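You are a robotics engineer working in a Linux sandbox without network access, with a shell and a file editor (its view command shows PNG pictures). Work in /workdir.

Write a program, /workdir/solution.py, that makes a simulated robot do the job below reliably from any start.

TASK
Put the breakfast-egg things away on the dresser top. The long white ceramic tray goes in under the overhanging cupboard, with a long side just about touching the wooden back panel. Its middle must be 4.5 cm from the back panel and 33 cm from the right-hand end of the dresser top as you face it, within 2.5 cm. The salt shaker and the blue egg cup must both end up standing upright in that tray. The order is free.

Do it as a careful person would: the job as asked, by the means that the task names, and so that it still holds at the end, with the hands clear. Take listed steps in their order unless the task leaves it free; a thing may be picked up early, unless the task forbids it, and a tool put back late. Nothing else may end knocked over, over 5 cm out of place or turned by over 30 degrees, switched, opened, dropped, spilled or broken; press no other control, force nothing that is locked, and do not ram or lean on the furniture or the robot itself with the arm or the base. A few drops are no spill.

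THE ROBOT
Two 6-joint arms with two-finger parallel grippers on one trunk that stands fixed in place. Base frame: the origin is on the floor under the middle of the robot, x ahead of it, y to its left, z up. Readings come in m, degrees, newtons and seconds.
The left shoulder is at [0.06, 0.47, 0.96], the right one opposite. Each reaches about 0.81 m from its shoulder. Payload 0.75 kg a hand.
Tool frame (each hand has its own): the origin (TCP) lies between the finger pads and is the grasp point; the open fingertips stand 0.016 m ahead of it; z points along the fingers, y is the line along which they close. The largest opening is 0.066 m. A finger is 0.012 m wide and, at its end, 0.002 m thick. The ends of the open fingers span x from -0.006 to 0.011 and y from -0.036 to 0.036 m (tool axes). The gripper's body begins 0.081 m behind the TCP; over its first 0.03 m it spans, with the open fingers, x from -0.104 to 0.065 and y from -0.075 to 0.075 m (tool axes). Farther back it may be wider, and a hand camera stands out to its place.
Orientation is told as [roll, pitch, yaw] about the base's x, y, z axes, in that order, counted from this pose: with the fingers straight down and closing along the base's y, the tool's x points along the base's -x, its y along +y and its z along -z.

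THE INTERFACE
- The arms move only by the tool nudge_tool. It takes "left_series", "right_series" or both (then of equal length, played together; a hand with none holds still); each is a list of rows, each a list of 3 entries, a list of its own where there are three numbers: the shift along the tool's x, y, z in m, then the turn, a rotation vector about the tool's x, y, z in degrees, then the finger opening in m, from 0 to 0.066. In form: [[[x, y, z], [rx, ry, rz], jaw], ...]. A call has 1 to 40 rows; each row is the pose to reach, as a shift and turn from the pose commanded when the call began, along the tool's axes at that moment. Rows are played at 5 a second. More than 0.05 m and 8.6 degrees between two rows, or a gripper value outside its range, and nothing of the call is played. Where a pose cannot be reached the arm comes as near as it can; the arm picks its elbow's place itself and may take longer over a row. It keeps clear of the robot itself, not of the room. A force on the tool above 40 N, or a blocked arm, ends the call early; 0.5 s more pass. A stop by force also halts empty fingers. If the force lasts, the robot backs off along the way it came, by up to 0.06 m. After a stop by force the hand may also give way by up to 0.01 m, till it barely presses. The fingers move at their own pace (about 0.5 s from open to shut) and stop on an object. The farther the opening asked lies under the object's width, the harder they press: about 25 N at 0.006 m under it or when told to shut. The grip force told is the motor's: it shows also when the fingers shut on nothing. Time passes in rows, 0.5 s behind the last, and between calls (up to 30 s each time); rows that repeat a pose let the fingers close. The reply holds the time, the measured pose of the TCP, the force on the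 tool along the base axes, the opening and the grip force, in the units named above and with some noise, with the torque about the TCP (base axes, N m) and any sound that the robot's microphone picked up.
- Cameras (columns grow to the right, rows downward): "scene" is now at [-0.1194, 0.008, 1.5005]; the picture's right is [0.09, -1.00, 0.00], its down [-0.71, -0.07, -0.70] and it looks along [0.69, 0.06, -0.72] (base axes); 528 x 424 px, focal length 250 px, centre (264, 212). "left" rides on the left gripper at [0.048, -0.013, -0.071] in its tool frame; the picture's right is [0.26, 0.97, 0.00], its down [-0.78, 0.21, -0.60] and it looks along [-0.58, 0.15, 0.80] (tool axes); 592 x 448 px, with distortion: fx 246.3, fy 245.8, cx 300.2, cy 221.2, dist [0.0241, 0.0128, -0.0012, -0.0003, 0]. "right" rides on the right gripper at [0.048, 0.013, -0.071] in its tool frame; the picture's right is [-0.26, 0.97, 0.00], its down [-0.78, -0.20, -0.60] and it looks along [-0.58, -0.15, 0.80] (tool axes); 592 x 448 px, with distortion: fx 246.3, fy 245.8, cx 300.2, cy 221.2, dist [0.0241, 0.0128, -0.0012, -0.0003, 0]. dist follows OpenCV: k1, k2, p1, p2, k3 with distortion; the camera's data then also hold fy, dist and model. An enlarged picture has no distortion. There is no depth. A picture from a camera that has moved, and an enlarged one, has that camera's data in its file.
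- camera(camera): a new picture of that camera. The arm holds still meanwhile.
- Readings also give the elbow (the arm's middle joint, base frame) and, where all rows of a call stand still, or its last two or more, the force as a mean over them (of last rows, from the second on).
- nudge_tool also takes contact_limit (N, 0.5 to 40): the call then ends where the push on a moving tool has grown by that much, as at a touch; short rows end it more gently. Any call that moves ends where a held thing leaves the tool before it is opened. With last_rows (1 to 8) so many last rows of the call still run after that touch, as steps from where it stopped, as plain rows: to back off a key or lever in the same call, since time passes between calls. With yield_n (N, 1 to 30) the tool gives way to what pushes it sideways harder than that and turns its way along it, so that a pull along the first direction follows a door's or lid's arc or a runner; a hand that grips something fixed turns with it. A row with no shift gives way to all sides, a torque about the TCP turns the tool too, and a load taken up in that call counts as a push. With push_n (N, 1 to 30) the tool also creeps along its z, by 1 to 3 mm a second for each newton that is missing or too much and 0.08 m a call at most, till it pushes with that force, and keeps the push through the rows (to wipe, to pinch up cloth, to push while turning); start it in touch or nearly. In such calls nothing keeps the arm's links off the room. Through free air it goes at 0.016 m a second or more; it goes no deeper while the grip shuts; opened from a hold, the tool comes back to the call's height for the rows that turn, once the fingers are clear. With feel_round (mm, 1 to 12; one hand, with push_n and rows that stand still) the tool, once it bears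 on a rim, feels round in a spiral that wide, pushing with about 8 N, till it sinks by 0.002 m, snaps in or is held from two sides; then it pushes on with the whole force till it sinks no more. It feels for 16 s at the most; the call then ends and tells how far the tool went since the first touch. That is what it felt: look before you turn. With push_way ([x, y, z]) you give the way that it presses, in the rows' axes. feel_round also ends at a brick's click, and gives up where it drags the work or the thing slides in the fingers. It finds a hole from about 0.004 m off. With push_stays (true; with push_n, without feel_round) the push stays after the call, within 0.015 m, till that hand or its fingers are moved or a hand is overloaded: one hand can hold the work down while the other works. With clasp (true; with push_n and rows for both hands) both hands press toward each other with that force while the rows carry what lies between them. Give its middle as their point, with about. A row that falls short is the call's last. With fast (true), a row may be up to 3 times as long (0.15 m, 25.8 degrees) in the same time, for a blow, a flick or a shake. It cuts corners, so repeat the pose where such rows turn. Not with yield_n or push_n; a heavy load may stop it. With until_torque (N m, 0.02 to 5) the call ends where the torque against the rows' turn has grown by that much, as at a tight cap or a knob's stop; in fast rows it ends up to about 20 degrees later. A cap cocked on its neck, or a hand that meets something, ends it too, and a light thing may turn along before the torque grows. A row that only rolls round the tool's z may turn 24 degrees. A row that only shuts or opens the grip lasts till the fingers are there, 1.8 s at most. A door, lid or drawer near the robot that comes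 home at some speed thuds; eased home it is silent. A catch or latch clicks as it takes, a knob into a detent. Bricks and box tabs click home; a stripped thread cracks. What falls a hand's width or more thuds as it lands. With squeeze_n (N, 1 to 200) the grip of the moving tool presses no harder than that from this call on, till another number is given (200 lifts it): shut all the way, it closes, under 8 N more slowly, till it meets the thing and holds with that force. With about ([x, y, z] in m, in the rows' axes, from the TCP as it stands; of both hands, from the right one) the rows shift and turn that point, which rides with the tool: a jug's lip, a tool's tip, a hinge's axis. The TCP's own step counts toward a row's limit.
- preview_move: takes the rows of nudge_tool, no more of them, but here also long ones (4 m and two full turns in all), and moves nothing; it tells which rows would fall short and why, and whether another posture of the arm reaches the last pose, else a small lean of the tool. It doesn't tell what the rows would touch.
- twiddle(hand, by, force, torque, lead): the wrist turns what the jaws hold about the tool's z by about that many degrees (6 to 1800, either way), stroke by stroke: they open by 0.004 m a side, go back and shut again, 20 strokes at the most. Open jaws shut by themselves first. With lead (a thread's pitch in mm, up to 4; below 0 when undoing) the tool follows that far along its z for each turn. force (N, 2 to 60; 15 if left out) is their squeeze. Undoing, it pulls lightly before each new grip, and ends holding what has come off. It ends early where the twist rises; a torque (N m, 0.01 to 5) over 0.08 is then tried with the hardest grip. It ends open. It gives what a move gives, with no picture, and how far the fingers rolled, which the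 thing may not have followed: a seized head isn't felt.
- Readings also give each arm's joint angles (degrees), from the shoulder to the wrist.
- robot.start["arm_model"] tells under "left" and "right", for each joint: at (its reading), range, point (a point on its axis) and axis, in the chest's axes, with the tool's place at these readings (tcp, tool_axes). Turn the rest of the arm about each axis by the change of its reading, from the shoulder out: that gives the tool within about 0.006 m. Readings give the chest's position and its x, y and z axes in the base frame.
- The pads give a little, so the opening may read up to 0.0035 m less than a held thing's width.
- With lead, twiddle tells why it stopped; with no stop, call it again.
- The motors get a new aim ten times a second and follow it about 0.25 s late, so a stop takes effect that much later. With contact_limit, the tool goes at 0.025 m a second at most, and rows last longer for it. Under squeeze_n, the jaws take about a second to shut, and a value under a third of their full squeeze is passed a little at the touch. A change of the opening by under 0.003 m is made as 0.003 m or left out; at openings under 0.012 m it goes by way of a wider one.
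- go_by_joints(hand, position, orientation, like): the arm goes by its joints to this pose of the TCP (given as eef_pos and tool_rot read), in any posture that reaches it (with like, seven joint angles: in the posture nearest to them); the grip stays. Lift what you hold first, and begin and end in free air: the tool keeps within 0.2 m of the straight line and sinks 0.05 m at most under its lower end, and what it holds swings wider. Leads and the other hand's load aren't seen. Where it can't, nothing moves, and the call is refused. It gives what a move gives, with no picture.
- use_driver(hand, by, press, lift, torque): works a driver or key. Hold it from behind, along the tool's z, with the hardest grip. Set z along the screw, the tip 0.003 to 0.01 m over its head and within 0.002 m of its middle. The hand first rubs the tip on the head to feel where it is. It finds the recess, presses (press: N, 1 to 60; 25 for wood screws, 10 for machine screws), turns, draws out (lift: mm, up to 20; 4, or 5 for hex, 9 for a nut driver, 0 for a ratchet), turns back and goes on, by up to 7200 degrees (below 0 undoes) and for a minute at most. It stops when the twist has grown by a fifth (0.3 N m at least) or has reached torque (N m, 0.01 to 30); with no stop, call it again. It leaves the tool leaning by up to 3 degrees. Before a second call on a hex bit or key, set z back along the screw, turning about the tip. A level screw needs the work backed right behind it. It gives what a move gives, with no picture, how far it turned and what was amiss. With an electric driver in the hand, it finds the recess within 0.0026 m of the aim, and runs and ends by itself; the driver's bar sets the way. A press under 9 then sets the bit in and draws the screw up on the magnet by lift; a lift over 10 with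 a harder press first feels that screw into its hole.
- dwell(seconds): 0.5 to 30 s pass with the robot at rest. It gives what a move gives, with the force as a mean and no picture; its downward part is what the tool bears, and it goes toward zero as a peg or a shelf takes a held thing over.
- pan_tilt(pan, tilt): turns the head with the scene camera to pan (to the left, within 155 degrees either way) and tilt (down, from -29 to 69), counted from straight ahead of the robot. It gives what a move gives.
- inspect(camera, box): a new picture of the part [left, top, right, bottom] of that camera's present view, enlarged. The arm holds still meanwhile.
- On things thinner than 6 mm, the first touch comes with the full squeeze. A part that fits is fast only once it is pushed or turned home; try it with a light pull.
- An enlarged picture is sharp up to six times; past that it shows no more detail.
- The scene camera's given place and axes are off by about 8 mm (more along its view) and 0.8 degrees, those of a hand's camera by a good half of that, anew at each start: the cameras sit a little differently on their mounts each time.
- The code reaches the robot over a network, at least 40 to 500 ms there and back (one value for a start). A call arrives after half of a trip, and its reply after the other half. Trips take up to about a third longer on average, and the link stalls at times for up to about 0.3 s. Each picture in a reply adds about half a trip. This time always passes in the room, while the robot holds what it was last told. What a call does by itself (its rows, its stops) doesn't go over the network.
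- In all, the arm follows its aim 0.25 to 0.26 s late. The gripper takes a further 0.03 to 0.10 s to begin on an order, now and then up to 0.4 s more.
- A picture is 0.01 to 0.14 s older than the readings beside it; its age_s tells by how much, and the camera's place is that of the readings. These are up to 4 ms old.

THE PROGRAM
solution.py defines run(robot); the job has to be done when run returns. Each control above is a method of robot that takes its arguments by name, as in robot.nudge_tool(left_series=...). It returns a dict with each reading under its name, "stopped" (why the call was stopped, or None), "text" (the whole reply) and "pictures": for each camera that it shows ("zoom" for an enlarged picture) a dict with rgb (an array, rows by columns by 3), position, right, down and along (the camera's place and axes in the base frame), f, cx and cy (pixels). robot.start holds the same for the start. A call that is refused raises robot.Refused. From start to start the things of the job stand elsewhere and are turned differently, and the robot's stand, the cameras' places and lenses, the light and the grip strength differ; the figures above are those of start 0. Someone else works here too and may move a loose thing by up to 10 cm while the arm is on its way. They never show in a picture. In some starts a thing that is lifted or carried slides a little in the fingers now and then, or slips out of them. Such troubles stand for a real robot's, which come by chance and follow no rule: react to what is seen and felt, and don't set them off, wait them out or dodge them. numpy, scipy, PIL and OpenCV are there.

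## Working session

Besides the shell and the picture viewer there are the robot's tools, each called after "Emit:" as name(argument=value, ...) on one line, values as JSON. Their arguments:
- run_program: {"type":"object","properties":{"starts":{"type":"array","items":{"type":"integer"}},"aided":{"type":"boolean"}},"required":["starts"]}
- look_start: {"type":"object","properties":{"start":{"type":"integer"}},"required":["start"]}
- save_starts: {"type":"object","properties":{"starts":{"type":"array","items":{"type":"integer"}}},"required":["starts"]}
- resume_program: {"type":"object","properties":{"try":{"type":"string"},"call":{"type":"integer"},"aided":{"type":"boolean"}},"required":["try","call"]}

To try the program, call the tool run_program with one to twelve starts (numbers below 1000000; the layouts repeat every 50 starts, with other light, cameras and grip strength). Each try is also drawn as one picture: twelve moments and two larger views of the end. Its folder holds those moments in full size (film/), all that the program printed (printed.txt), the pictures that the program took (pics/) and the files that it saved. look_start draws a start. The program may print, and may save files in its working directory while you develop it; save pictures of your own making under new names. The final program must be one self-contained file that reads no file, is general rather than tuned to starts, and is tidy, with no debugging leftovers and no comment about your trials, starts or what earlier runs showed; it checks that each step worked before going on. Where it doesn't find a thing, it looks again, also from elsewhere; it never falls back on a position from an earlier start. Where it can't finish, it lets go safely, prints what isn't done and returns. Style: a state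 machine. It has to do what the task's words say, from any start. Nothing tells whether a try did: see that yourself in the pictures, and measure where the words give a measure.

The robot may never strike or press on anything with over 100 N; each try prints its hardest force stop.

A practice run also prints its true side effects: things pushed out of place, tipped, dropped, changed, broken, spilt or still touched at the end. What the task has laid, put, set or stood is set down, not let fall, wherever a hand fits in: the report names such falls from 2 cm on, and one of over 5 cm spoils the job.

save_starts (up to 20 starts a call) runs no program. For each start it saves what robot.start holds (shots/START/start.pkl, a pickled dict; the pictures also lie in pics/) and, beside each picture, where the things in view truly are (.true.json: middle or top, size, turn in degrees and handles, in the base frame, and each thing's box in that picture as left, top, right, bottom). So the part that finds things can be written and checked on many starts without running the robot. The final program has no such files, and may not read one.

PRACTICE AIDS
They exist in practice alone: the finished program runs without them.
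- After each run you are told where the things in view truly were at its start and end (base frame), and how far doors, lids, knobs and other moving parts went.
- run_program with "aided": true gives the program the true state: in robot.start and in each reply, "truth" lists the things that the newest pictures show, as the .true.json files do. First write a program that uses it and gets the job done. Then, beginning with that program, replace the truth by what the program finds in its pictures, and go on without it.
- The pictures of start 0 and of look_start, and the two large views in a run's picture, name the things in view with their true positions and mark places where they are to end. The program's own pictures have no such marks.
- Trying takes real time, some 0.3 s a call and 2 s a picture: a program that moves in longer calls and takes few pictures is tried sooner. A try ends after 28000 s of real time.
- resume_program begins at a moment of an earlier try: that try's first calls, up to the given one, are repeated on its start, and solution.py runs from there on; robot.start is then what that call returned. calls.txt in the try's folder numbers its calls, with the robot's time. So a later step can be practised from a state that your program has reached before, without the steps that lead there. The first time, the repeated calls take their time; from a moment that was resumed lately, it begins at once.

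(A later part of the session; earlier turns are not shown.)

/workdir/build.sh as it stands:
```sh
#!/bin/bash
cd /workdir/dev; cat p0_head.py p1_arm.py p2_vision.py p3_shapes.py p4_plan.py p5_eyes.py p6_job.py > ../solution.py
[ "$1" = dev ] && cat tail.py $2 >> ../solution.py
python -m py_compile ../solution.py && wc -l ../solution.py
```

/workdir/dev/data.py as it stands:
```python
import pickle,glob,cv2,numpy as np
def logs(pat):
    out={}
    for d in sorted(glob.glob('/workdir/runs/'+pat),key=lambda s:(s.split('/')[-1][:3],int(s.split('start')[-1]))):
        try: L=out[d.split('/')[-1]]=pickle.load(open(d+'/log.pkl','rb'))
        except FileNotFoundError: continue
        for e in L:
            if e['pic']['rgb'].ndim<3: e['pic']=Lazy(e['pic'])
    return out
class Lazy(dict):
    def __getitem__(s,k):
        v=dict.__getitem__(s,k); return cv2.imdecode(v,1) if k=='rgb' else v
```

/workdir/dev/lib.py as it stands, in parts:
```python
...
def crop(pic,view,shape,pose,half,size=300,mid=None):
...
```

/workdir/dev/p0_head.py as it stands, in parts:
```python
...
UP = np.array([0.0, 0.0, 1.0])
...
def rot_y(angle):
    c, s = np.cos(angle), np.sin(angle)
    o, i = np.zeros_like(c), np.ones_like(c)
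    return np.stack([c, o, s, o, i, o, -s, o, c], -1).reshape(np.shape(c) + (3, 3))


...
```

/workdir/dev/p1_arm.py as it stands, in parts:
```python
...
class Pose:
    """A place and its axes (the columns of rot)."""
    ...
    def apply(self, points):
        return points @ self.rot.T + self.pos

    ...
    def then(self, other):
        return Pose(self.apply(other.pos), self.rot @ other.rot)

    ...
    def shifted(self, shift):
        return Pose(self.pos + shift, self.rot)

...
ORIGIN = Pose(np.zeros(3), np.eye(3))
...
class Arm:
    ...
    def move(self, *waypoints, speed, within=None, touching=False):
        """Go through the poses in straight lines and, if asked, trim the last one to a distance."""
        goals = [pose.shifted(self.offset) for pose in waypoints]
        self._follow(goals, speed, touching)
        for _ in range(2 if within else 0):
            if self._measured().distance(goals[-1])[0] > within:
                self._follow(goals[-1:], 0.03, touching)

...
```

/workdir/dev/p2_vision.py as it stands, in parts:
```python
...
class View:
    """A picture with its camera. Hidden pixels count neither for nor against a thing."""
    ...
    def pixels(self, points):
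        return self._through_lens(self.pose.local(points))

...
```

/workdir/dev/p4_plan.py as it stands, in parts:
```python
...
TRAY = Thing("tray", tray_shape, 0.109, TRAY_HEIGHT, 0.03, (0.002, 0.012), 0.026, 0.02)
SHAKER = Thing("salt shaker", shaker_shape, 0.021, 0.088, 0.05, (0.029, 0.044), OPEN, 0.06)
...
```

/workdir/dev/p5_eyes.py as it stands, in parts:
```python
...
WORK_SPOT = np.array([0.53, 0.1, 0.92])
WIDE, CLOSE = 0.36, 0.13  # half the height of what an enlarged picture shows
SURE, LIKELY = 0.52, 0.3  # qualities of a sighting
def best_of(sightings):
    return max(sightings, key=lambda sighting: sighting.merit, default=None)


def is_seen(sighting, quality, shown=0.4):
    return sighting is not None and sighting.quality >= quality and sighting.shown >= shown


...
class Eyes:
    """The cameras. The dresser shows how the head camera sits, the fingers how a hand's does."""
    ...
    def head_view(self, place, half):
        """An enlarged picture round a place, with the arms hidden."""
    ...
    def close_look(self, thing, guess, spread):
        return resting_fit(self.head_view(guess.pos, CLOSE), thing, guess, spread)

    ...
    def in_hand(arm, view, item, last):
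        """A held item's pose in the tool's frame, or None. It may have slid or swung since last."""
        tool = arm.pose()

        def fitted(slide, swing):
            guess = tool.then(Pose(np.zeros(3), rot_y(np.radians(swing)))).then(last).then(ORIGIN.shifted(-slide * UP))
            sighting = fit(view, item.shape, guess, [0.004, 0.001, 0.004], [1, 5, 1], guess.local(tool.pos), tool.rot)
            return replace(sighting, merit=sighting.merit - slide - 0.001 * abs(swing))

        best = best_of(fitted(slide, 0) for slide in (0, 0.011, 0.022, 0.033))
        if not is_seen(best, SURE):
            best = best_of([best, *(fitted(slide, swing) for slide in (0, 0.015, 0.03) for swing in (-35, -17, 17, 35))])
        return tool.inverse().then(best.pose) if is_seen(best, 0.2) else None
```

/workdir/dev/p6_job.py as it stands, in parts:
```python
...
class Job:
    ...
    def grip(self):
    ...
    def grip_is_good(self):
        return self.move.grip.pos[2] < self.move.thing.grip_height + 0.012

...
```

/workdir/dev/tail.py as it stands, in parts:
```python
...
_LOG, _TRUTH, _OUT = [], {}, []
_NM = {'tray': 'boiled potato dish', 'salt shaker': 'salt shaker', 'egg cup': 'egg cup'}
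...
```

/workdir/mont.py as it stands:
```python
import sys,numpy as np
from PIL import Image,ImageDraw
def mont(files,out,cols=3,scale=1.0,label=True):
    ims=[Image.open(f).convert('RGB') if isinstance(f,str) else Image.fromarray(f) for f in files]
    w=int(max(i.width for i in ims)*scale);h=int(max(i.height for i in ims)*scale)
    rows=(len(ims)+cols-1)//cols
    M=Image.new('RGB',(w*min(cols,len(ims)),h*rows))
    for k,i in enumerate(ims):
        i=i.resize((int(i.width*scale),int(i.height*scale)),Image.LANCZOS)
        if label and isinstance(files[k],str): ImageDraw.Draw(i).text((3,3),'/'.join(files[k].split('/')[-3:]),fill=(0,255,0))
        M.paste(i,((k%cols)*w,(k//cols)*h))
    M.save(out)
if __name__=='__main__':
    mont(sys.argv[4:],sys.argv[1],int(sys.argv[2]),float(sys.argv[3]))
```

Emit:
run_program(starts=[0,3], aided=true)

```text
start 0: the program ran to its end; ended at 371 s after 186 calls; force stops 0; side effects: none; picture: runs/009_start0/film.png
truly, at the start (base frame, m): boiled potato dish middle [0.36, 0.152, 0.902], turned 0.0 degrees; dresser top top [0.536, 0.4, 0.89], turned -90.0 degrees; salt shaker middle [0.424, -0.052, 0.934], turned -78.0 degrees; egg cup middle [0.532, -0.067, 0.916], turned 41.0 degrees; wine glass middle [0.601, 0.242, 1.334], turned -104.0 degrees; tea caddy lid middle [0.647, 0.398, 0.995], turned to -0.0 degrees (shut 0.0, open 100.0); wine glass middle [0.598, 0.34, 1.334], turned -95.0 degrees; wine glass middle [0.601, 0.133, 1.334], turned -103.0 degrees; right dresser drawer middle [0.476, 0.1, 0.774], slid to 0.0 (shut 0.0, open 0.272); tea caddy middle [0.65, 0.398, 0.94], turned -90.0 degrees; wine glass middle [0.602, -0.068, 1.334], turned -81.0 degrees; wine glass middle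 [0.598, 0.032, 1.334], turned -77.0 degrees; pasta caddy lid middle [0.647, 0.548, 1.015], turned to -0.0 degrees (shut 0.0, open 100.0)
truly, at the end (base frame, m): boiled potato dish middle [0.36, 0.152, 0.902], turned 0.0 degrees; dresser top top [0.536, 0.4, 0.89], turned -90.0 degrees; salt shaker middle [0.357, 0.177, 0.939], turned -55.0 degrees; egg cup middle [0.532, -0.067, 0.916], turned 41.0 degrees; pasta caddy lid middle [0.647, 0.548, 1.015], turned to -0.0 degrees (shut 0.0, open 100.0); green coffee cup middle [0.591, 0.56, 1.292], turned -91.0 degrees; left dresser drawer middle [0.476, 0.7, 0.774], slid to 0.0 (shut 0.0, open 0.272); pasta caddy middle [0.65, 0.548, 0.95], turned -90.0 degrees; sugar caddy lid middle [0.647, 0.698, 0.995], turned to -0.0 degrees (shut 0.0, open 100.0); tea caddy lid middle [0.647, 0.398, 0.995], turned to -0.0 degrees (shut 0.0, open 100.0)
truly, parts that move: tea caddy lid turns from 0 (shut) to 100 (open) degrees: -0 at the start, -0 to -0 on the way, -0 at the end; right dresser drawer slides from 0 (shut) to 272 (open) mm: 0 at the start, 0 to 0 on the way, 0 at the end; pasta caddy lid turns from 0 (shut) to 100 (open) degrees: -0 at the start, -0 to -0 on the way, -0 at the end; left dresser drawer slides from 0 (shut) to 272 (open) mm: 0 at the start, 0 to 0 on the way, 0 at the end; sugar caddy lid turns from 0 (shut) to 100 (open) degrees: -0 at the start, -0 to -0 on the way, -0 at the end
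SEARCH: the salt shaker was not found
CHOOSE: no safe move was found
CHOOSE: no safe move was found
CHOOSE: no safe move was found
CHOOSE: no safe move was found
CHOOSE: no safe move was found
SEARCH: the salt shaker was not found
CHOOSE: no safe move was found
CHOOSE: no safe move was found
CHOOSE: no safe move was found
CHOOSE: no safe move was found
CHOOSE: no safe move was found
Not done: the salt shaker does not stand in the tray.
Not done: the egg cup does not stand in the tray.
Not done: the tray is not in its place.

start 3: the program ran to its end; ended at 435 s after 334 calls; force stops 0; side effects: none; picture: runs/009_start3/film.png
truly, at the start (base frame, m): boiled potato dish middle [0.398, 0.033, 0.902], turned 0.0 degrees; dresser top top [0.536, 0.4, 0.89], turned -90.0 degrees; salt shaker middle [0.402, -0.152, 0.934], turned -1.0 degrees; egg cup middle [0.569, -0.112, 0.916], turned -138.0 degrees; right dresser drawer middle [0.476, 0.1, 0.774], slid to 0.0 (shut 0.0, open 0.272); wine glass middle [0.601, 0.132, 1.334], turned -103.0 degrees; wine glass middle [0.598, 0.032, 1.334], turned -77.0 degrees; wine glass middle [0.602, -0.068, 1.334], turned -81.0 degrees; wine glass middle [0.601, 0.242, 1.334], turned -104.0 degrees
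truly, at the end (base frame, m): boiled potato dish middle [0.723, 0.104, 0.902], turned 0.0 degrees; dresser top top [0.536, 0.4, 0.89], turned -90.0 degrees; salt shaker middle [0.724, 0.045, 0.939], turned -6.0 degrees; egg cup middle [0.724, 0.129, 0.921], turned -115.0 degrees; pasta caddy lid middle [0.647, 0.522, 1.015], turned to -0.0 degrees (shut 0.0, open 100.0); green coffee cup middle [0.592, 0.56, 1.292], turned -91.0 degrees; left dresser drawer middle [0.476, 0.7, 0.774], slid to 0.0 (shut 0.0, open 0.272); pasta caddy middle [0.65, 0.522, 0.95], turned -90.0 degrees; sugar caddy lid middle [0.648, 0.672, 0.995], turned to -0.0 degrees (shut 0.0, open 100.0); tea caddy lid middle [0.647, 0.372, 0.995], turned to -0.0 degrees (shut 0.0, open 100.0); sugar caddy middle [0.65, 0.672, 0.94], turned -90.0 degrees; saucer middle [0.634, 0.699, 1.274], turned -93.0 degrees; tea caddy middle [0.65, 0.372, 0.94], turned -90.0 degrees; saucer middle [0.634, 0.699, 1.281], turned -93.0 degrees; saucer middle [0.634, 0.699, 1.288], turned -93.0 degrees; saucer middle [0.634, 0.699, 1.295], turned -93.0 degrees
truly, parts that move: right dresser drawer slides from 0 (shut) to 272 (open) mm: 0 at the start, 0 to 0 on the way, 0 at the end; pasta caddy lid turns from 0 (shut) to 100 (open) degrees: -0 at the start, -0 to -0 on the way, -0 at the end; left dresser drawer slides from 0 (shut) to 272 (open) mm: 0 at the start, 0 to 0 on the way, 0 at the end; sugar caddy lid turns from 0 (shut) to 100 (open) degrees: -0 at the start, -0 to -0 on the way, -0 at the end; tea caddy lid turns from 0 (shut) to 100 (open) degrees: -0 at the start, -0 to -0 on the way, -0 at the end
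CHOOSE: no safe move was found
CHOOSE: no safe move was found
CHOOSE: no safe move was found
CHOOSE: no safe move was found
CHOOSE: no safe move was found
CHOOSE: no safe move was found
CHOOSE: no safe move was found
CHOOSE: no safe move was found
CHOOSE: no safe move was found
CHOOSE: no safe move was found
CHOOSE: no safe move was found
CHOOSE: no safe move was found
Not done: the salt shaker does not stand in the tray.
Not done: the egg cup does not stand in the tray.
```

```bash
cd /workdir; head -150 runs/009_start3/dev.txt | cut -c1-150
```

```text
   0.0 START
   5.1   move l [260.0 520.0 1080.0] err [1.3 0.0 4.4] off [0.0 0.0 0.0] bend106 F [-6.9, -4.3, -6.2]
   5.1   #0 calibrate <l q0.59 s1.00 at [2.2 -0.2 -3.9] d [2.2 -0.2 -3.9] tilt0 yaw0.0
  10.1   move r [260.0 -420.0 1080.0] err [-0.2 0.2 -0.1] off [0.0 0.0 0.0] bend107 F [9.0, 4.3, 8.4]
  10.1   #1 calibrate <l q0.58 s1.00 at [-2.7 1.2 1.6] d [-2.7 1.2 1.6] tilt0 yaw0.0
  12.0   dresser [751.0 -236.3 890.0] -0.63 q0.68 caddies [-170.0 550.0]
  12.0 SURVEY
  12.0   #5 locate tray q0.85 s1.00 at [386.2 22.7 889.9] d [0.1 0.1 -0.1] tilt0 yaw-0.6
  12.0   #7 locate shaker q0.56 s1.00 at [386.8 -161.2 890.2] d [-0.1 0.4 0.1] tilt1 yaw-0.0
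  12.0   #9 locate cup q0.62 s1.00 at [552.6 -123.6 890.0] d [-0.8 0.3 -0.2] tilt3 yaw-0.0
  12.0   = tray [-367.6 254.9 12.5] tilt0 yaw-0.0 err [-0.6 -0.6 0.5] trueyaw 0.0
  12.0   = salt shaker [-364.8 71.5 44.0] tilt0 yaw0.6 err [-1.8 1.0 0.0] trueyaw -1.0
  12.0   = egg cup [-198.2 110.6 26.0] tilt0 yaw0.6 err [-2.2 0.1 0.0] trueyaw -138.0
  12.0 CHOOSE
  12.0   PLAN egg cup/r p50 az-10>13 n4 [386.4 48.7 895.0] c1.5 cpu4
  12.0 APPROACH
  25.4   move r [482.9 -111.1 1015.0] err [0.9 1.5 0.1] off [0.0 0.0 0.0] bend59 F [-14.3, -16.9, -3.2]
  25.4   #10 moved_things tray q0.85 s1.00 at [386.1 22.6 890.0] d [-0.1 -0.1 0.0] tilt0 yaw-0.7
  25.4   #10 moved_things shaker q0.56 s1.00 at [386.7 -161.6 890.0] d [-0.3 -0.8 -0.0] tilt1 yaw0.0
  25.4   #10 moved_things cup q0.00 s0.00 at [553.9 -123.6 890.0] d [0.0 -0.0 0.0] tilt0 yaw-0.0
  25.4   #11 align cup q0.65 s1.00 at [572.6 -107.3 897.9] d [18.7 16.3 7.9] tilt1 yaw-10.0
  28.5   move r [482.9 -111.1 1015.0] err [-0.8 1.2 -0.6] off [19.4 16.6 7.9] bend48 F [-15.5, -18.8, -5.8]
  28.5   #12 align cup q0.64 s1.00 at [552.9 -124.8 889.6] d [-1.1 -1.2 -0.4] tilt2 yaw-9.2
  31.5   move r [519.1 -117.5 971.1] err [-0.6 0.3 0.3] off [19.6 15.5 7.5] bend48 F [-12.9, -13.4, -1.1]
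  31.5   #13 align cup q0.61 s1.00 at [551.0 -123.6 888.2] d [-2.9 -0.0 -1.8] tilt1 yaw-10.4
  34.8   move r [553.9 -123.6 929.0] err [-0.2 -0.3 -1.7] off [17.5 15.5 5.8] bend45 F [-18.5, -16.3, -0.8]
  34.8   #14 align cup q0.50 s1.00 at [552.3 -123.3 887.1] d [-1.6 0.2 -2.9] tilt1 yaw-11.0
  34.8 GRIP
  38.6   #15 in_hand q0.51 gap39.0 tcp in item [1.3 0.6 41.0] swing 1.9
  38.6 CARRY
  42.0   move r [555.5 -123.2 966.9] err [0.6 -0.9 -2.6] off [16.5 15.6 2.9] bend40 F [-0.7, -0.8, -9.5]
  42.0   #16 in_hand q0.56 gap39.0 tcp in item [1.5 0.8 41.2] swing -1.0
  42.0   #17 moved_things tray q0.85 s1.00 at [386.1 22.6 890.0] d [-0.1 -0.1 -0.0] tilt0 yaw-0.7
  42.0   #17 moved_things shaker q0.56 s1.00 at [387.1 -161.9 890.1] d [0.1 -1.1 0.1] tilt0 yaw-0.0
  45.7   move r [513.5 -80.0 966.9] err [-0.2 1.7 0.8] off [16.5 15.6 2.9] bend44 F [19.8, 23.4, 0.6]
  45.7   #18 in_hand q0.56 gap39.0 tcp in item [1.7 0.7 41.0] swing -0.9
  45.7   #19 moved_things tray q0.85 s1.00 at [386.1 22.6 890.0] d [-0.1 -0.0 0.0] tilt0 yaw-0.7
  45.7   #19 moved_things shaker q0.57 s1.00 at [387.0 -161.4 890.0] d [-0.1 -0.6 -0.0] tilt0 yaw-0.0
  49.3   move r [471.6 -36.8 966.9] err [0.4 -0.5 -0.0] off [16.5 15.6 2.9] bend45 F [-7.7, -14.1, -1.4]
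  49.3   #20 in_hand q0.54 gap39.0 tcp in item [1.5 0.8 41.2] swing -1.2
  49.3   #21 moved_things tray q0.84 s0.89 at [386.0 22.6 890.0] d [-0.1 -0.0 -0.0] tilt0 yaw-0.7
  49.3   #21 moved_things shaker q0.55 s0.77 at [387.0 -161.0 890.0] d [-0.0 -0.2 -0.0] tilt0 yaw-0.0
  53.0   move r [429.6 6.4 966.9] err [-1.4 -0.2 -1.7] off [16.5 15.6 2.9] bend42 F [-7.1, -14.2, 0.1]
  53.0   #22 in_hand q0.52 gap39.0 tcp in item [1.6 0.6 41.5] swing -2.1
  53.0   #23 moved_things tray q0.83 s0.66 at [386.0 22.6 890.0] d [-0.2 -0.1 -0.0] tilt0 yaw-0.7
  53.0   #23 moved_things shaker q0.81 s0.08 at [385.4 -160.2 889.9] d [-1.6 0.6 -0.1] tilt0 yaw0.0
  53.0   #22 align tray q0.82 s0.33 at [386.7 19.1 887.6] d [0.5 -3.5 -2.4] tilt1 yaw0.5
  56.5   move r [387.7 49.6 966.9] err [0.6 -0.2 -0.9] off [16.6 12.1 0.1] bend38 F [-2.0, -2.9, 2.2]
  56.5   #24 in_hand q0.45 gap39.0 tcp in item [-5.3 0.8 45.7] swing 3.1
  59.8   move r [381.3 48.3 971.9] err [-1.2 0.1 -0.7] off [16.6 12.1 0.1] bend44 F [12.1, 29.2, 0.7]
  59.8   #26 moved_things tray q0.83 s0.20 at [385.5 23.4 890.0] d [-0.7 0.7 -0.0] tilt0 yaw-0.8
  59.8   #26 moved_things shaker q0.00 s0.00 at [387.0 -160.8 890.0] d [0.0 -0.0 0.0] tilt0 yaw-0.0
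  59.8   #25 align tray q0.80 s0.37 at [387.1 26.5 894.9] d [0.9 3.9 4.9] tilt1 yaw0.9
  62.2   move r [381.3 48.3 971.9] err [-0.6 -0.0 -1.1] off [16.7 16.0 4.9] bend42 F [-9.3, -26.6, -4.1]
  62.2 SET_DOWN
  64.6   move r [381.3 48.3 937.9] err [0.5 0.1 0.9] off [16.7 16.0 4.9] bend45 F [1.0, 5.5, 5.7]
  64.6 RELEASE
  69.4   move r [311.6 32.3 1015.0] err [-0.1 -0.4 0.2] off [16.7 16.0 4.9] bend51 F [6.2, 17.6, -0.7]
  74.2   move r [260.0 -420.0 1080.0] err [-1.2 0.2 0.4] off [16.7 16.0 4.9] bend103 F [4.5, 3.0, -0.6]
  74.2 SURVEY
  74.2   #27 locate tray q0.77 s1.00 at [386.4 22.6 890.0] d [0.3 -0.0 -0.0] tilt0 yaw-0.8
  74.2   #28 locate shaker q0.55 s1.00 at [387.3 -161.4 889.9] d [0.3 -0.6 -0.1] tilt0 yaw-0.0
  74.2   #29 locate cup q0.35 s1.00 at [386.9 47.9 894.6] d [0.2 -0.8 -0.4] tilt2 yaw12.7
  74.2   #31 locate cup q0.37 s1.00 at [388.2 47.9 894.4] d [0.8 0.4 -0.4] tilt2 yaw-0.0
  74.2   #32 locate cup q0.16 s1.00 at [421.2 51.2 889.9] d [3.1 0.6 0.2] tilt2 yaw-0.0
  74.2   #33 locate cup q0.13 s1.00 at [393.5 -164.2 890.1] d [0.3 -0.1 -0.0] tilt0 yaw-0.0
  74.2   #34 locate cup q0.43 s1.00 at [366.1 47.1 916.6] d [-0.9 1.1 1.6] tilt88 yaw-66.5
  74.2   #35 locate cup q0.34 s1.00 at [422.4 42.2 904.5] d [-3.6 -7.9 -1.8] tilt44 yaw171.1
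  74.2   #36 locate cup q0.46 s1.00 at [380.3 47.3 900.4] d [6.3 0.9 -3.8] tilt9 yaw2.1
  74.2   = tray [-367.4 254.9 12.5] tilt0 yaw-0.1 err [-0.4 -0.6 0.5] trueyaw 0.0
  74.2   = salt shaker [-364.7 70.9 44.0] tilt0 yaw0.6 err [-1.7 0.4 0.0] trueyaw -1.0
  74.2   = egg cup [-369.9 279.9 31.0] tilt0 yaw0.6 err [-4.9 -0.6 0.0] trueyaw -115.0
  74.2 CHOOSE
  74.2   PLAN salt shaker/r p58 az43>38 n4 [385.7 -33.4 895.0] c0.9 cpu0
  74.2 APPROACH
  87.8   move r [352.9 -193.5 1015.0] err [0.2 -0.2 4.3] off [16.7 16.0 4.9] bend99 F [1.7, 1.9, 6.4]
  87.8   #37 moved_things tray q0.78 s1.00 at [386.7 22.7 890.0] d [0.3 0.0 0.0] tilt0 yaw-0.9
  87.8   #37 moved_things shaker q0.53 s0.87 at [387.0 -161.0 890.0] d [0.0 0.3 0.0] tilt0 yaw-0.0
  87.8   #38 align shaker q0.60 s1.00 at [390.3 -164.4 880.0] d [3.3 -3.0 -10.0] tilt2 yaw43.5
  90.7   move r [352.9 -193.5 1015.0] err [0.5 0.1 1.4] off [19.3 14.2 -5.1] bend100 F [0.6, 1.2, 7.2]
  90.7   #39 align shaker q0.59 s1.00 at [386.6 -163.0 890.6] d [-0.4 -1.7 0.6] tilt2 yaw42.5
  93.0   move r [365.8 -181.4 986.6] err [-1.4 -0.1 -0.5] off [18.2 14.0 -4.5] bend101 F [-3.1, 0.0, 5.7]
  93.0   #40 align shaker q0.60 s1.00 at [386.0 -162.9 891.5] d [-1.0 -1.6 1.5] tilt2 yaw44.5
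  96.2   move r [387.0 -161.4 940.0] err [0.7 -0.4 -0.3] off [16.3 13.6 -3.0] bend99 F [-10.8, -10.0, 0.2]
  96.2   #41 align shaker q0.62 s1.00 at [385.3 -162.3 891.4] d [-1.7 -1.0 1.4] tilt2 yaw42.8
  98.2   move r [387.0 -161.4 940.0] err [1.4 -0.1 1.7] off [13.4 13.2 -1.6] bend99 F [12.5, 10.3, -3.4]
  98.2   #42 align shaker q0.62 s1.00 at [388.4 -161.8 889.2] d [1.4 -0.4 -0.8] tilt2 yaw42.8
  98.2 GRIP
 101.9   #43 in_hand q0.64 gap38.0 tcp in item [-0.7 -0.7 51.8] swing 0.0
 101.9 CARRY
 104.6   move r [386.9 -162.3 977.8] err [0.9 -0.3 -1.0] off [14.3 14.3 -2.4] bend96 F [-0.3, 1.5, -11.1]
 104.6   #44 in_hand q0.66 gap38.0 tcp in item [-1.2 -1.0 52.1] swing 0.8
 104.6   #45 moved_things tray q0.78 s1.00 at [386.7 22.7 890.0] d [0.3 0.1 0.0] tilt0 yaw-0.9
 108.2   move r [386.2 -98.3 977.8] err [0.4 0.1 -1.4] off [14.3 14.3 -2.4] bend84 F [-9.1, -14.2, -4.8]
 108.2   #46 in_hand q0.59 gap38.0 tcp in item [-0.7 -0.5 51.7] swing 0.2
 108.2   #47 moved_things tray q0.78 s0.95 at [386.7 22.9 890.1] d [0.3 0.3 0.1] tilt0 yaw-0.9
 108.2   #46 align tray q0.82 s0.38 at [382.1 22.6 890.8] d [-4.3 -0.0 0.8] tilt0 yaw1.1
 111.8   move r [385.5 -34.3 977.8] err [0.4 0.5 -1.1] off [11.9 14.3 -1.5] bend70 F [-10.5, -16.2, -5.1]
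 111.8   #48 in_hand q0.46 gap38.0 tcp in item [-0.9 -0.6 51.7] swing -1.8
 111.8   #49 moved_things tray q0.75 s0.75 at [386.4 22.7 890.0] d [-0.0 0.0 0.0] tilt0 yaw-0.9
 111.8   #48 align tray q0.82 s0.44 at [386.3 22.0 893.8] d [-0.1 -0.6 3.8] tilt1 yaw1.6
 115.1   move r [385.5 -34.3 977.8] err [0.4 -0.5 -2.2] off [14.2 13.8 3.3] bend69 F [0.5, -0.4, -10.6]
 115.1 SET_DOWN
 117.5   move r [385.5 -34.3 943.8] err [0.6 -0.2 -0.8] off [14.2 13.8 3.3] bend73 F [2.4, 2.0, 7.9]
 117.5 RELEASE
 122.8   move r [350.9 -62.1 1015.0] err [-0.6 0.3 0.1] off [14.2 13.8 3.3] bend76 F [9.3, 13.3, -1.2]
 127.0   move r [260.0 -420.0 1080.0] err [-0.5 1.4 0.9] off [14.2 13.8 3.3] bend104 F [10.5, 3.9, 5.3]
 127.0 SURVEY
 127.0   #50 locate tray q0.69 s1.00 at [387.0 22.8 890.0] d [0.6 0.1 -0.0] tilt0 yaw-0.1
 127.0   #51 locate shaker q0.37 s1.00 at [387.3 -32.8 895.0] d [0.4 0.4 0.0] tilt1 yaw38.9
 127.0   #53 locate shaker q0.28 s1.00 at [353.3 -59.9 895.2] d [-0.2 -1.8 0.3] tilt5 yaw-0.1
 127.0   #54 locate shaker q0.20 s1.00 at [654.4 406.2 890.0] d [-3.4 0.6 -0.3] tilt2 yaw-0.0
 127.0   #55 locate shaker q0.15 s1.00 at [621.6 341.5 889.5] d [-4.4 -2.7 -0.3] tilt1 yaw0.0
 127.0   #56 locate shaker q0.30 s1.00 at [331.3 40.0 909.2] d [0.9 2.2 -0.4] tilt65 yaw29.5
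 127.0   #57 locate shaker q0.31 s1.00 at [338.7 103.4 910.3] d [-0.7 -0.9 2.9] tilt89 yaw-79.3
 127.0   #58 locate shaker q0.22 s1.00 at [400.4 -11.9 914.0] d [3.3 2.0 -1.2] tilt65 yaw131.9
 127.0   #59 locate cup q0.36 s1.00 at [387.0 47.9 894.6] d [2.5 0.2 -0.4] tilt2 yaw0.6
 127.0   #61 locate cup q0.37 s1.00 at [388.1 47.9 894.5] d [1.1 0.6 -0.4] tilt3 yaw0.0
 127.0   #62 locate cup q0.15 s1.00 at [421.8 51.1 890.0] d [3.5 0.2 0.2] tilt2 yaw-0.0
 127.0   #63 locate cup q0.22 s1.00 at [445.3 53.2 890.3] d [4.4 0.9 0.3] tilt1 yaw0.0
 127.0   #64 locate cup q0.44 s1.00 at [366.1 47.2 916.7] d [-1.0 1.1 1.7] tilt88 yaw-68.7
 127.0   #65 locate cup q0.42 s1.00 at [381.8 47.5 900.1] d [4.1 1.4 -2.1] tilt6 yaw68.6
 127.0   #66 locate cup q0.45 s1.00 at [380.4 47.4 900.4] d [6.5 0.8 -4.0] tilt9 yaw2.4
 127.0   = tray [-366.7 255.0 12.5] tilt0 yaw0.5 err [0.3 -0.5 0.5] trueyaw 0.0
 127.0   = salt shaker [-366.2 198.4 49.0] tilt0 yaw0.6 err [-2.2 0.9 0.0] trueyaw -6.0
 127.0   = egg cup [-369.7 279.9 31.0] tilt0 yaw0.6 err [-4.7 -0.6 0.0] trueyaw -115.0
 127.0 CHOOSE
 127.0   PLAN tray/l p40 az-0>-1 n3 [709.6 94.2 890.0] c3.2 cpu0
 127.0 APPROACH
 152.3   move l [266.0 120.8 1015.0] err [-0.8 -1.2 -2.6] off [0.0 0.0 0.0] bend98 F [-1.0, -0.9, 5.0]
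 152.3   #67 moved_things tray q0.70 s0.82 at [388.0 22.3 890.1] d [1.0 -0.4 0.1] tilt0 yaw-0.4
 152.3   #68 align tray q0.67 s0.68 at [406.3 49.3 882.7] d [19.3 26.6 -7.3] tilt2 yaw3.8
 155.6   move l [266.0 120.8 1015.0] err [-0.4 -0.5 0.3] off [12.7 26.8 -10.4] bend104 F [0.9, -14.9, -0.8]
 155.6   #69 align tray q0.81 s0.57 at [397.5 22.2 892.3] d [10.5 -0.6 2.3] tilt2 yaw3.0
 159.1   move l [337.1 120.6 955.4] err [0.1 -0.5 0.3] off [18.0 26.7 -12.0] bend105 F [-6.5, 10.4, 2.0]
 159.1   #70 align tray q0.78 s0.38 at [396.9 19.4 897.2] d [9.8 -3.4 7.2] tilt3 yaw3.7
 162.5   move l [379.3 120.5 920.0] err [0.4 -0.2 0.0] off [20.7 23.7 -8.8] bend101 F [-7.8, 9.4, 3.1]
 162.5   #71 align tray q0.72 s0.26 at [392.6 20.5 895.7] d [5.6 -2.3 5.7] tilt2 yaw2.9
 164.3   move l [379.3 120.5 920.0] err [-0.3 0.8 0.5] off [20.2 21.6 -6.1] bend101 F [2.0, -1.2, -9.5]
 164.3   #72 align tray q0.73 s0.24 at [392.0 22.0 893.9] d [5.0 -0.7 3.9] tilt3 yaw2.7
 164.3 GRIP
 168.0 SLIDE
 171.6   move l [452.6 138.5 920.0] err [-1.9 -3.6 2.3] off [19.6 21.4 -6.1] bend94 F [-10.9, 8.4, 4.3]
 171.6   #73 slide_to tray q0.67 s0.68 at [446.9 37.6 890.0] d [-11.2 0.8 0.0] tilt0 yaw-6.0
 175.7   move l [527.7 155.6 920.0] err [-1.9 -3.4 1.6] off [19.6 21.4 -6.1] bend81 F [-11.7, 9.0, 4.1]
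 175.7   #74 slide_to tray q0.75 s0.63 at [531.7 52.9 890.0] d [0.2 -2.2 0.0] tilt0 yaw0.4
 179.8   move l [602.1 175.8 920.0] err [-2.9 -4.7 1.1] off [19.6 21.4 -6.1] bend67 F [-16.0, 7.8, 4.4]
 179.8   #75 slide_to tray q0.71 s0.66 at [604.5 71.5 890.1] d [1.7 -0.2 0.1] tilt0 yaw-1.3
 183.7   move l [672.9 193.8 920.0] err [-1.9 -4.3 0.6] off [19.6 21.4 -6.1] bend47 F [-19.7, 10.7, 3.5]
 183.7   #76 slide_to tray q0.73 s0.65 at [677.8 89.5 890.1] d [0.5 -0.4 0.1] tilt0 yaw-0.6
```

```bash
cd /workdir; cat >> dev/lib.py <<'E'

SH={'cup_shape':cup_shape,'shaker_shape':shaker_shape,'tray_shape':tray_shape}
def view_of(e,hide=False):
    v=View(e['pic'])
    if e['fits']: v.pose=Pose(*e['fits'][0]['cam'])
    if hide and 'hidden' in e: v.hidden=np.unpackbits(e['hidden'])[:v.hidden.size].reshape(v.hidden.shape)
    return v
def shot(e,k=None,half=0.06,size=320):
    f=e['fits'][k] if k is not None else max(e['fits'],key=lambda f:f['q']); v=view_of(e)
    return crop(e['pic'],v,globals()[f['shape']],Pose(*f['pose']),half,size)
E
cat > dev/t.py <<'E'
exec(open('/workdir/dev/lib.py').read())
LG=logs('009*'); L=LG['009_start3']; L0=LG['009_start0']
ims=[shot(L[i]) for i in (29,34,36,51,24,22)]
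e=L[29]; v=view_of(e); b=v.layers['blue']; im=np.clip((b+0.3)*255,0,255).astype(np.uint8)
c=v.pixels(Pose(*e['fits'][0]['pose']).apply(np.array([0,0,.03]))).astype(int)
ims.append(cv2.resize(np.dstack([im]*3)[c[1]-90:c[1]+90,c[0]-90:c[0]+90],(320,320)))
ims+= [shot(e,0) for e in L0 if e['fits'] and e['fits'][0]['shape']=='shaker_shape' and e['tag']=='survey' and len(e['fits'])==1][1:4]
ims+= [shot(e,0) for e in L if e['fits'] and e['fits'][0]['shape']!='tray_shape' and e['tag']=='survey' and len(e['fits'])==1 and e['fits'][0]['pose'][0][0]>0.69 and np.linalg.norm(e['fits'][0]['pose'][0]-e['fits'][0]['guess'][0])<0.01][:2]
mont(ims,'/tmp/a.png',cols=4,scale=1)
E
python dev/t.py; sed -n 151,185p runs/009_start3/dev.txt | cut -c1-130
```

```text
 186.4   move l [704.2 193.7 920.0] err [-2.4 -4.4 0.2] off [19.6 21.4 -6.1] bend31 F [-26.8, 12.6, 1.8]
 186.4   #77 slide_to tray q0.71 s0.65 at [709.1 88.8 890.0] d [-1.3 -0.7 -0.0] tilt0 yaw-0.8
 186.4 RELEASE
 192.5   move l [588.0 181.1 1015.0] err [0.3 1.6 -3.1] off [19.6 21.4 -6.1] bend62 F [17.5, -11.5, -1.7]
 197.9   move l [260.0 520.0 1080.0] err [0.0 -0.9 2.0] off [19.6 21.4 -6.1] bend105 F [-5.6, -4.6, -8.5]
 197.9 SURVEY
 197.9   #78 locate tray q0.70 s1.00 at [708.4 89.4 889.9] d [-0.7 0.5 -0.1] tilt0 yaw-0.5
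 197.9   #79 locate shaker q0.29 s1.00 at [715.3 30.9 895.0] d [7.4 -1.9 0.0] tilt2 yaw-0.3
 197.9   #81 locate shaker q0.30 s1.00 at [719.9 31.6 894.6] d [-2.4 0.0 -0.6] tilt1 yaw0.0
 197.9   #82 locate shaker q0.20 s1.00 at [672.2 104.6 895.0] d [-3.3 1.6 0.1] tilt6 yaw-0.2
 197.9   #83 locate shaker q0.20 s1.00 at [654.6 406.2 889.7] d [-3.5 0.2 -0.5] tilt2 yaw-0.0
 197.9   #84 locate shaker q0.18 s1.00 at [670.2 167.4 911.5] d [0.4 -2.0 3.8] tilt53 yaw171.0
 197.9   #85 locate shaker q0.35 s1.00 at [721.7 31.5 923.7] d [-0.0 -1.4 -3.9] tilt99 yaw124.9
 197.9   #86 locate shaker q0.28 s1.00 at [656.6 169.1 915.2] d [-2.1 -2.6 2.8] tilt95 yaw-103.3
 197.9   #87 locate cup q0.38 s1.00 at [711.6 114.1 894.6] d [5.7 -0.2 -0.4] tilt2 yaw-0.3
 197.9   #89 locate cup q0.39 s1.00 at [710.6 114.2 894.5] d [-1.0 -0.1 -0.6] tilt3 yaw-0.0
 197.9   #90 locate cup q0.40 s1.00 at [713.9 114.4 892.3] d [-6.0 -1.3 -1.0] tilt3 yaw-0.0
 197.9   #91 locate cup q0.08 s1.00 at [678.7 23.3 894.7] d [-3.2 0.3 -0.2] tilt1 yaw0.0
 197.9   #92 locate cup q0.46 s1.00 at [688.6 111.8 907.9] d [2.1 0.8 -1.8] tilt52 yaw-9.1
 197.9   #93 locate cup q0.43 s1.00 at [696.0 112.4 903.2] d [5.3 1.1 -2.6] tilt20 yaw19.0
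 197.9   #94 locate cup q0.28 s1.00 at [737.5 117.1 919.4] d [0.1 -4.0 3.2] tilt58 yaw-177.0
 197.9   = tray [-46.1 325.2 12.5] tilt0 yaw0.2 err [-4.1 -1.3 0.5] trueyaw 0.0
 197.9   = salt shaker [11.2 268.6 26.9] tilt99 yaw-178.4 err [52.2 1.1 -22.1] trueyaw -6.0
 197.9   = egg cup [-45.9 349.9 34.0] tilt52 yaw7.2 err [-4.9 -1.6 3.0] trueyaw -115.0
 197.9 CHOOSE
 197.9 SETBACK no safe move was found
 197.9 RECOVER
 197.9 SURVEY
 197.9   #95 locate tray q0.71 s1.00 at [708.4 89.4 889.9] d [-0.0 0.0 -0.1] tilt0 yaw-0.4
 197.9   #96 locate shaker q0.42 s1.00 at [710.8 30.9 935.3] d [-10.9 -0.6 11.6] tilt113 yaw175.5
 197.9   #98 locate shaker q0.30 s1.00 at [718.3 31.0 894.0] d [-6.3 -0.4 -0.8] tilt1 yaw0.0
 197.9   #99 locate shaker q0.21 s1.00 at [651.8 405.0 889.6] d [-6.4 -0.9 -0.5] tilt2 yaw-0.0
 197.9   #100 locate shaker q0.22 s1.00 at [679.1 8.2 890.3] d [5.3 -0.1 0.4] tilt2 yaw0.0
 197.9   #101 locate shaker q0.28 s1.00 at [656.3 169.3 915.1] d [-2.2 -2.0 2.5] tilt95 yaw-109.6
 197.9   #102 locate shaker q0.36 s1.00 at [722.7 31.7 922.8] d [0.8 -1.1 -4.3] tilt99 yaw143.9
```

View /tmp/a.png

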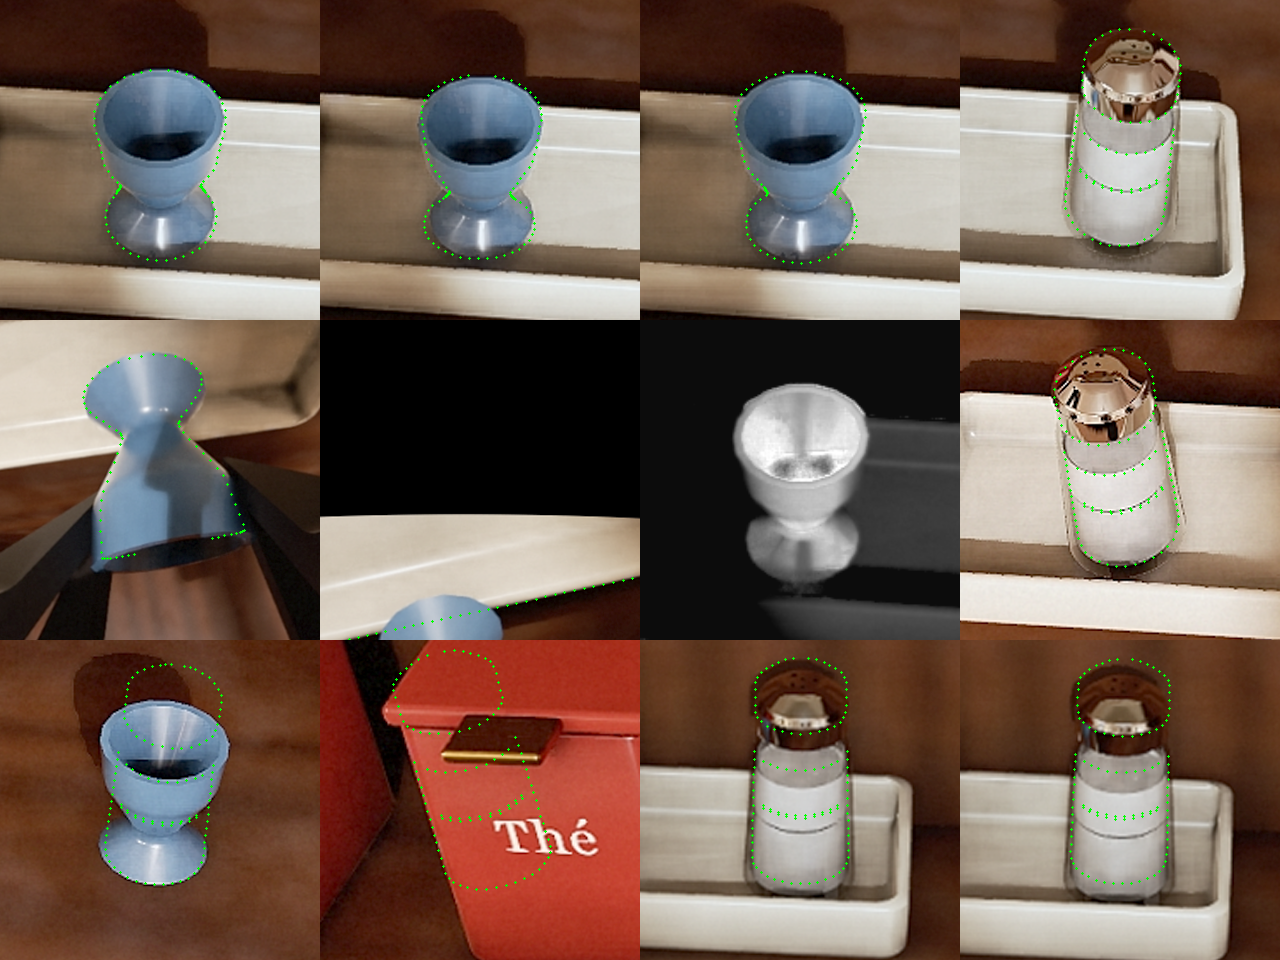

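```bash
cd /workdir; cat > dev/patch1.py <<'E'
_loc = Eyes.locate
def _locate(self, scene, thing):
    if thing is not TRAY and thing in scene.poses:
        self.head_view(WORK_SPOT, WIDE)
        s = self.close_look(thing, scene.poses[thing], 0.007)
        tr = _TRUTH[_NM[thing.name]]; o = np.array([0.765, _TRUTH['dresser top']['top'][1] - 0.6225, 0.89])
        if abs(tr['centre'][2] - thing.height / 2 - 0.8925) < 0.0035 and (thing is SHAKER or tr['centre'][2] > 0.9155):
            p = scene.dresser.apply(np.array(tr['centre']) - o) - thing.height / 2 * UP
            return Pose(p, np.eye(3))
    return _loc(self, scene, thing)
Eyes.locate = _locate
MOST_SETBACKS = 5
E
python - <<'E'
def sub(f,a,b):
    s=open(f).read(); assert s.count(a)==1,(f,a,s.count(a)); open(f,'w').write(s.replace(a,b))
sub('/workdir/dev/p5_eyes.py','''            guess = tool.then(Pose(np.zeros(3), rot_y(np.radians(swing)))).then(last).then(ORIGIN.shifted(-slide * UP))
''','''            guess = tool.then(Pose(np.zeros(3), rot_y(np.radians(swing)))).then(last).shifted(slide)
''')
sub('/workdir/dev/p5_eyes.py','''sighting.merit - slide - 0.001''','''sighting.merit - np.linalg.norm(slide) - 0.001''')
sub('/workdir/dev/p5_eyes.py','''        best = best_of(fitted(slide, 0) for slide in (0, 0.011, 0.022, 0.033))
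        if not is_seen(best, SURE):
            best = best_of([best, *(fitted(slide, swing) for slide in (0, 0.015, 0.03) for swing in (-35, -17, 17, 35))])
''','''        slides = [*np.outer([0, 0.011, 0.022, 0.033], -UP), *np.outer([0.008, 0.016], tool.rot[:, 2])]
        best = best_of(fitted(slide, 0) for slide in slides)
        if not is_seen(best, SURE):
            best = best_of([best, *(fitted(slide, swing) for slide in slides[::2] for swing in (-35, -17, 17, 35))])
''')
sub('/workdir/dev/p6_job.py','''return self.move.grip.pos[2] < self.move.thing.grip_height + 0.012''','''return np.linalg.norm(self.move.grip.pos - self.move.thing.grip_point) < 0.016''')
E
./build.sh dev patch1.py
```

```text
1436 ../solution.py
```

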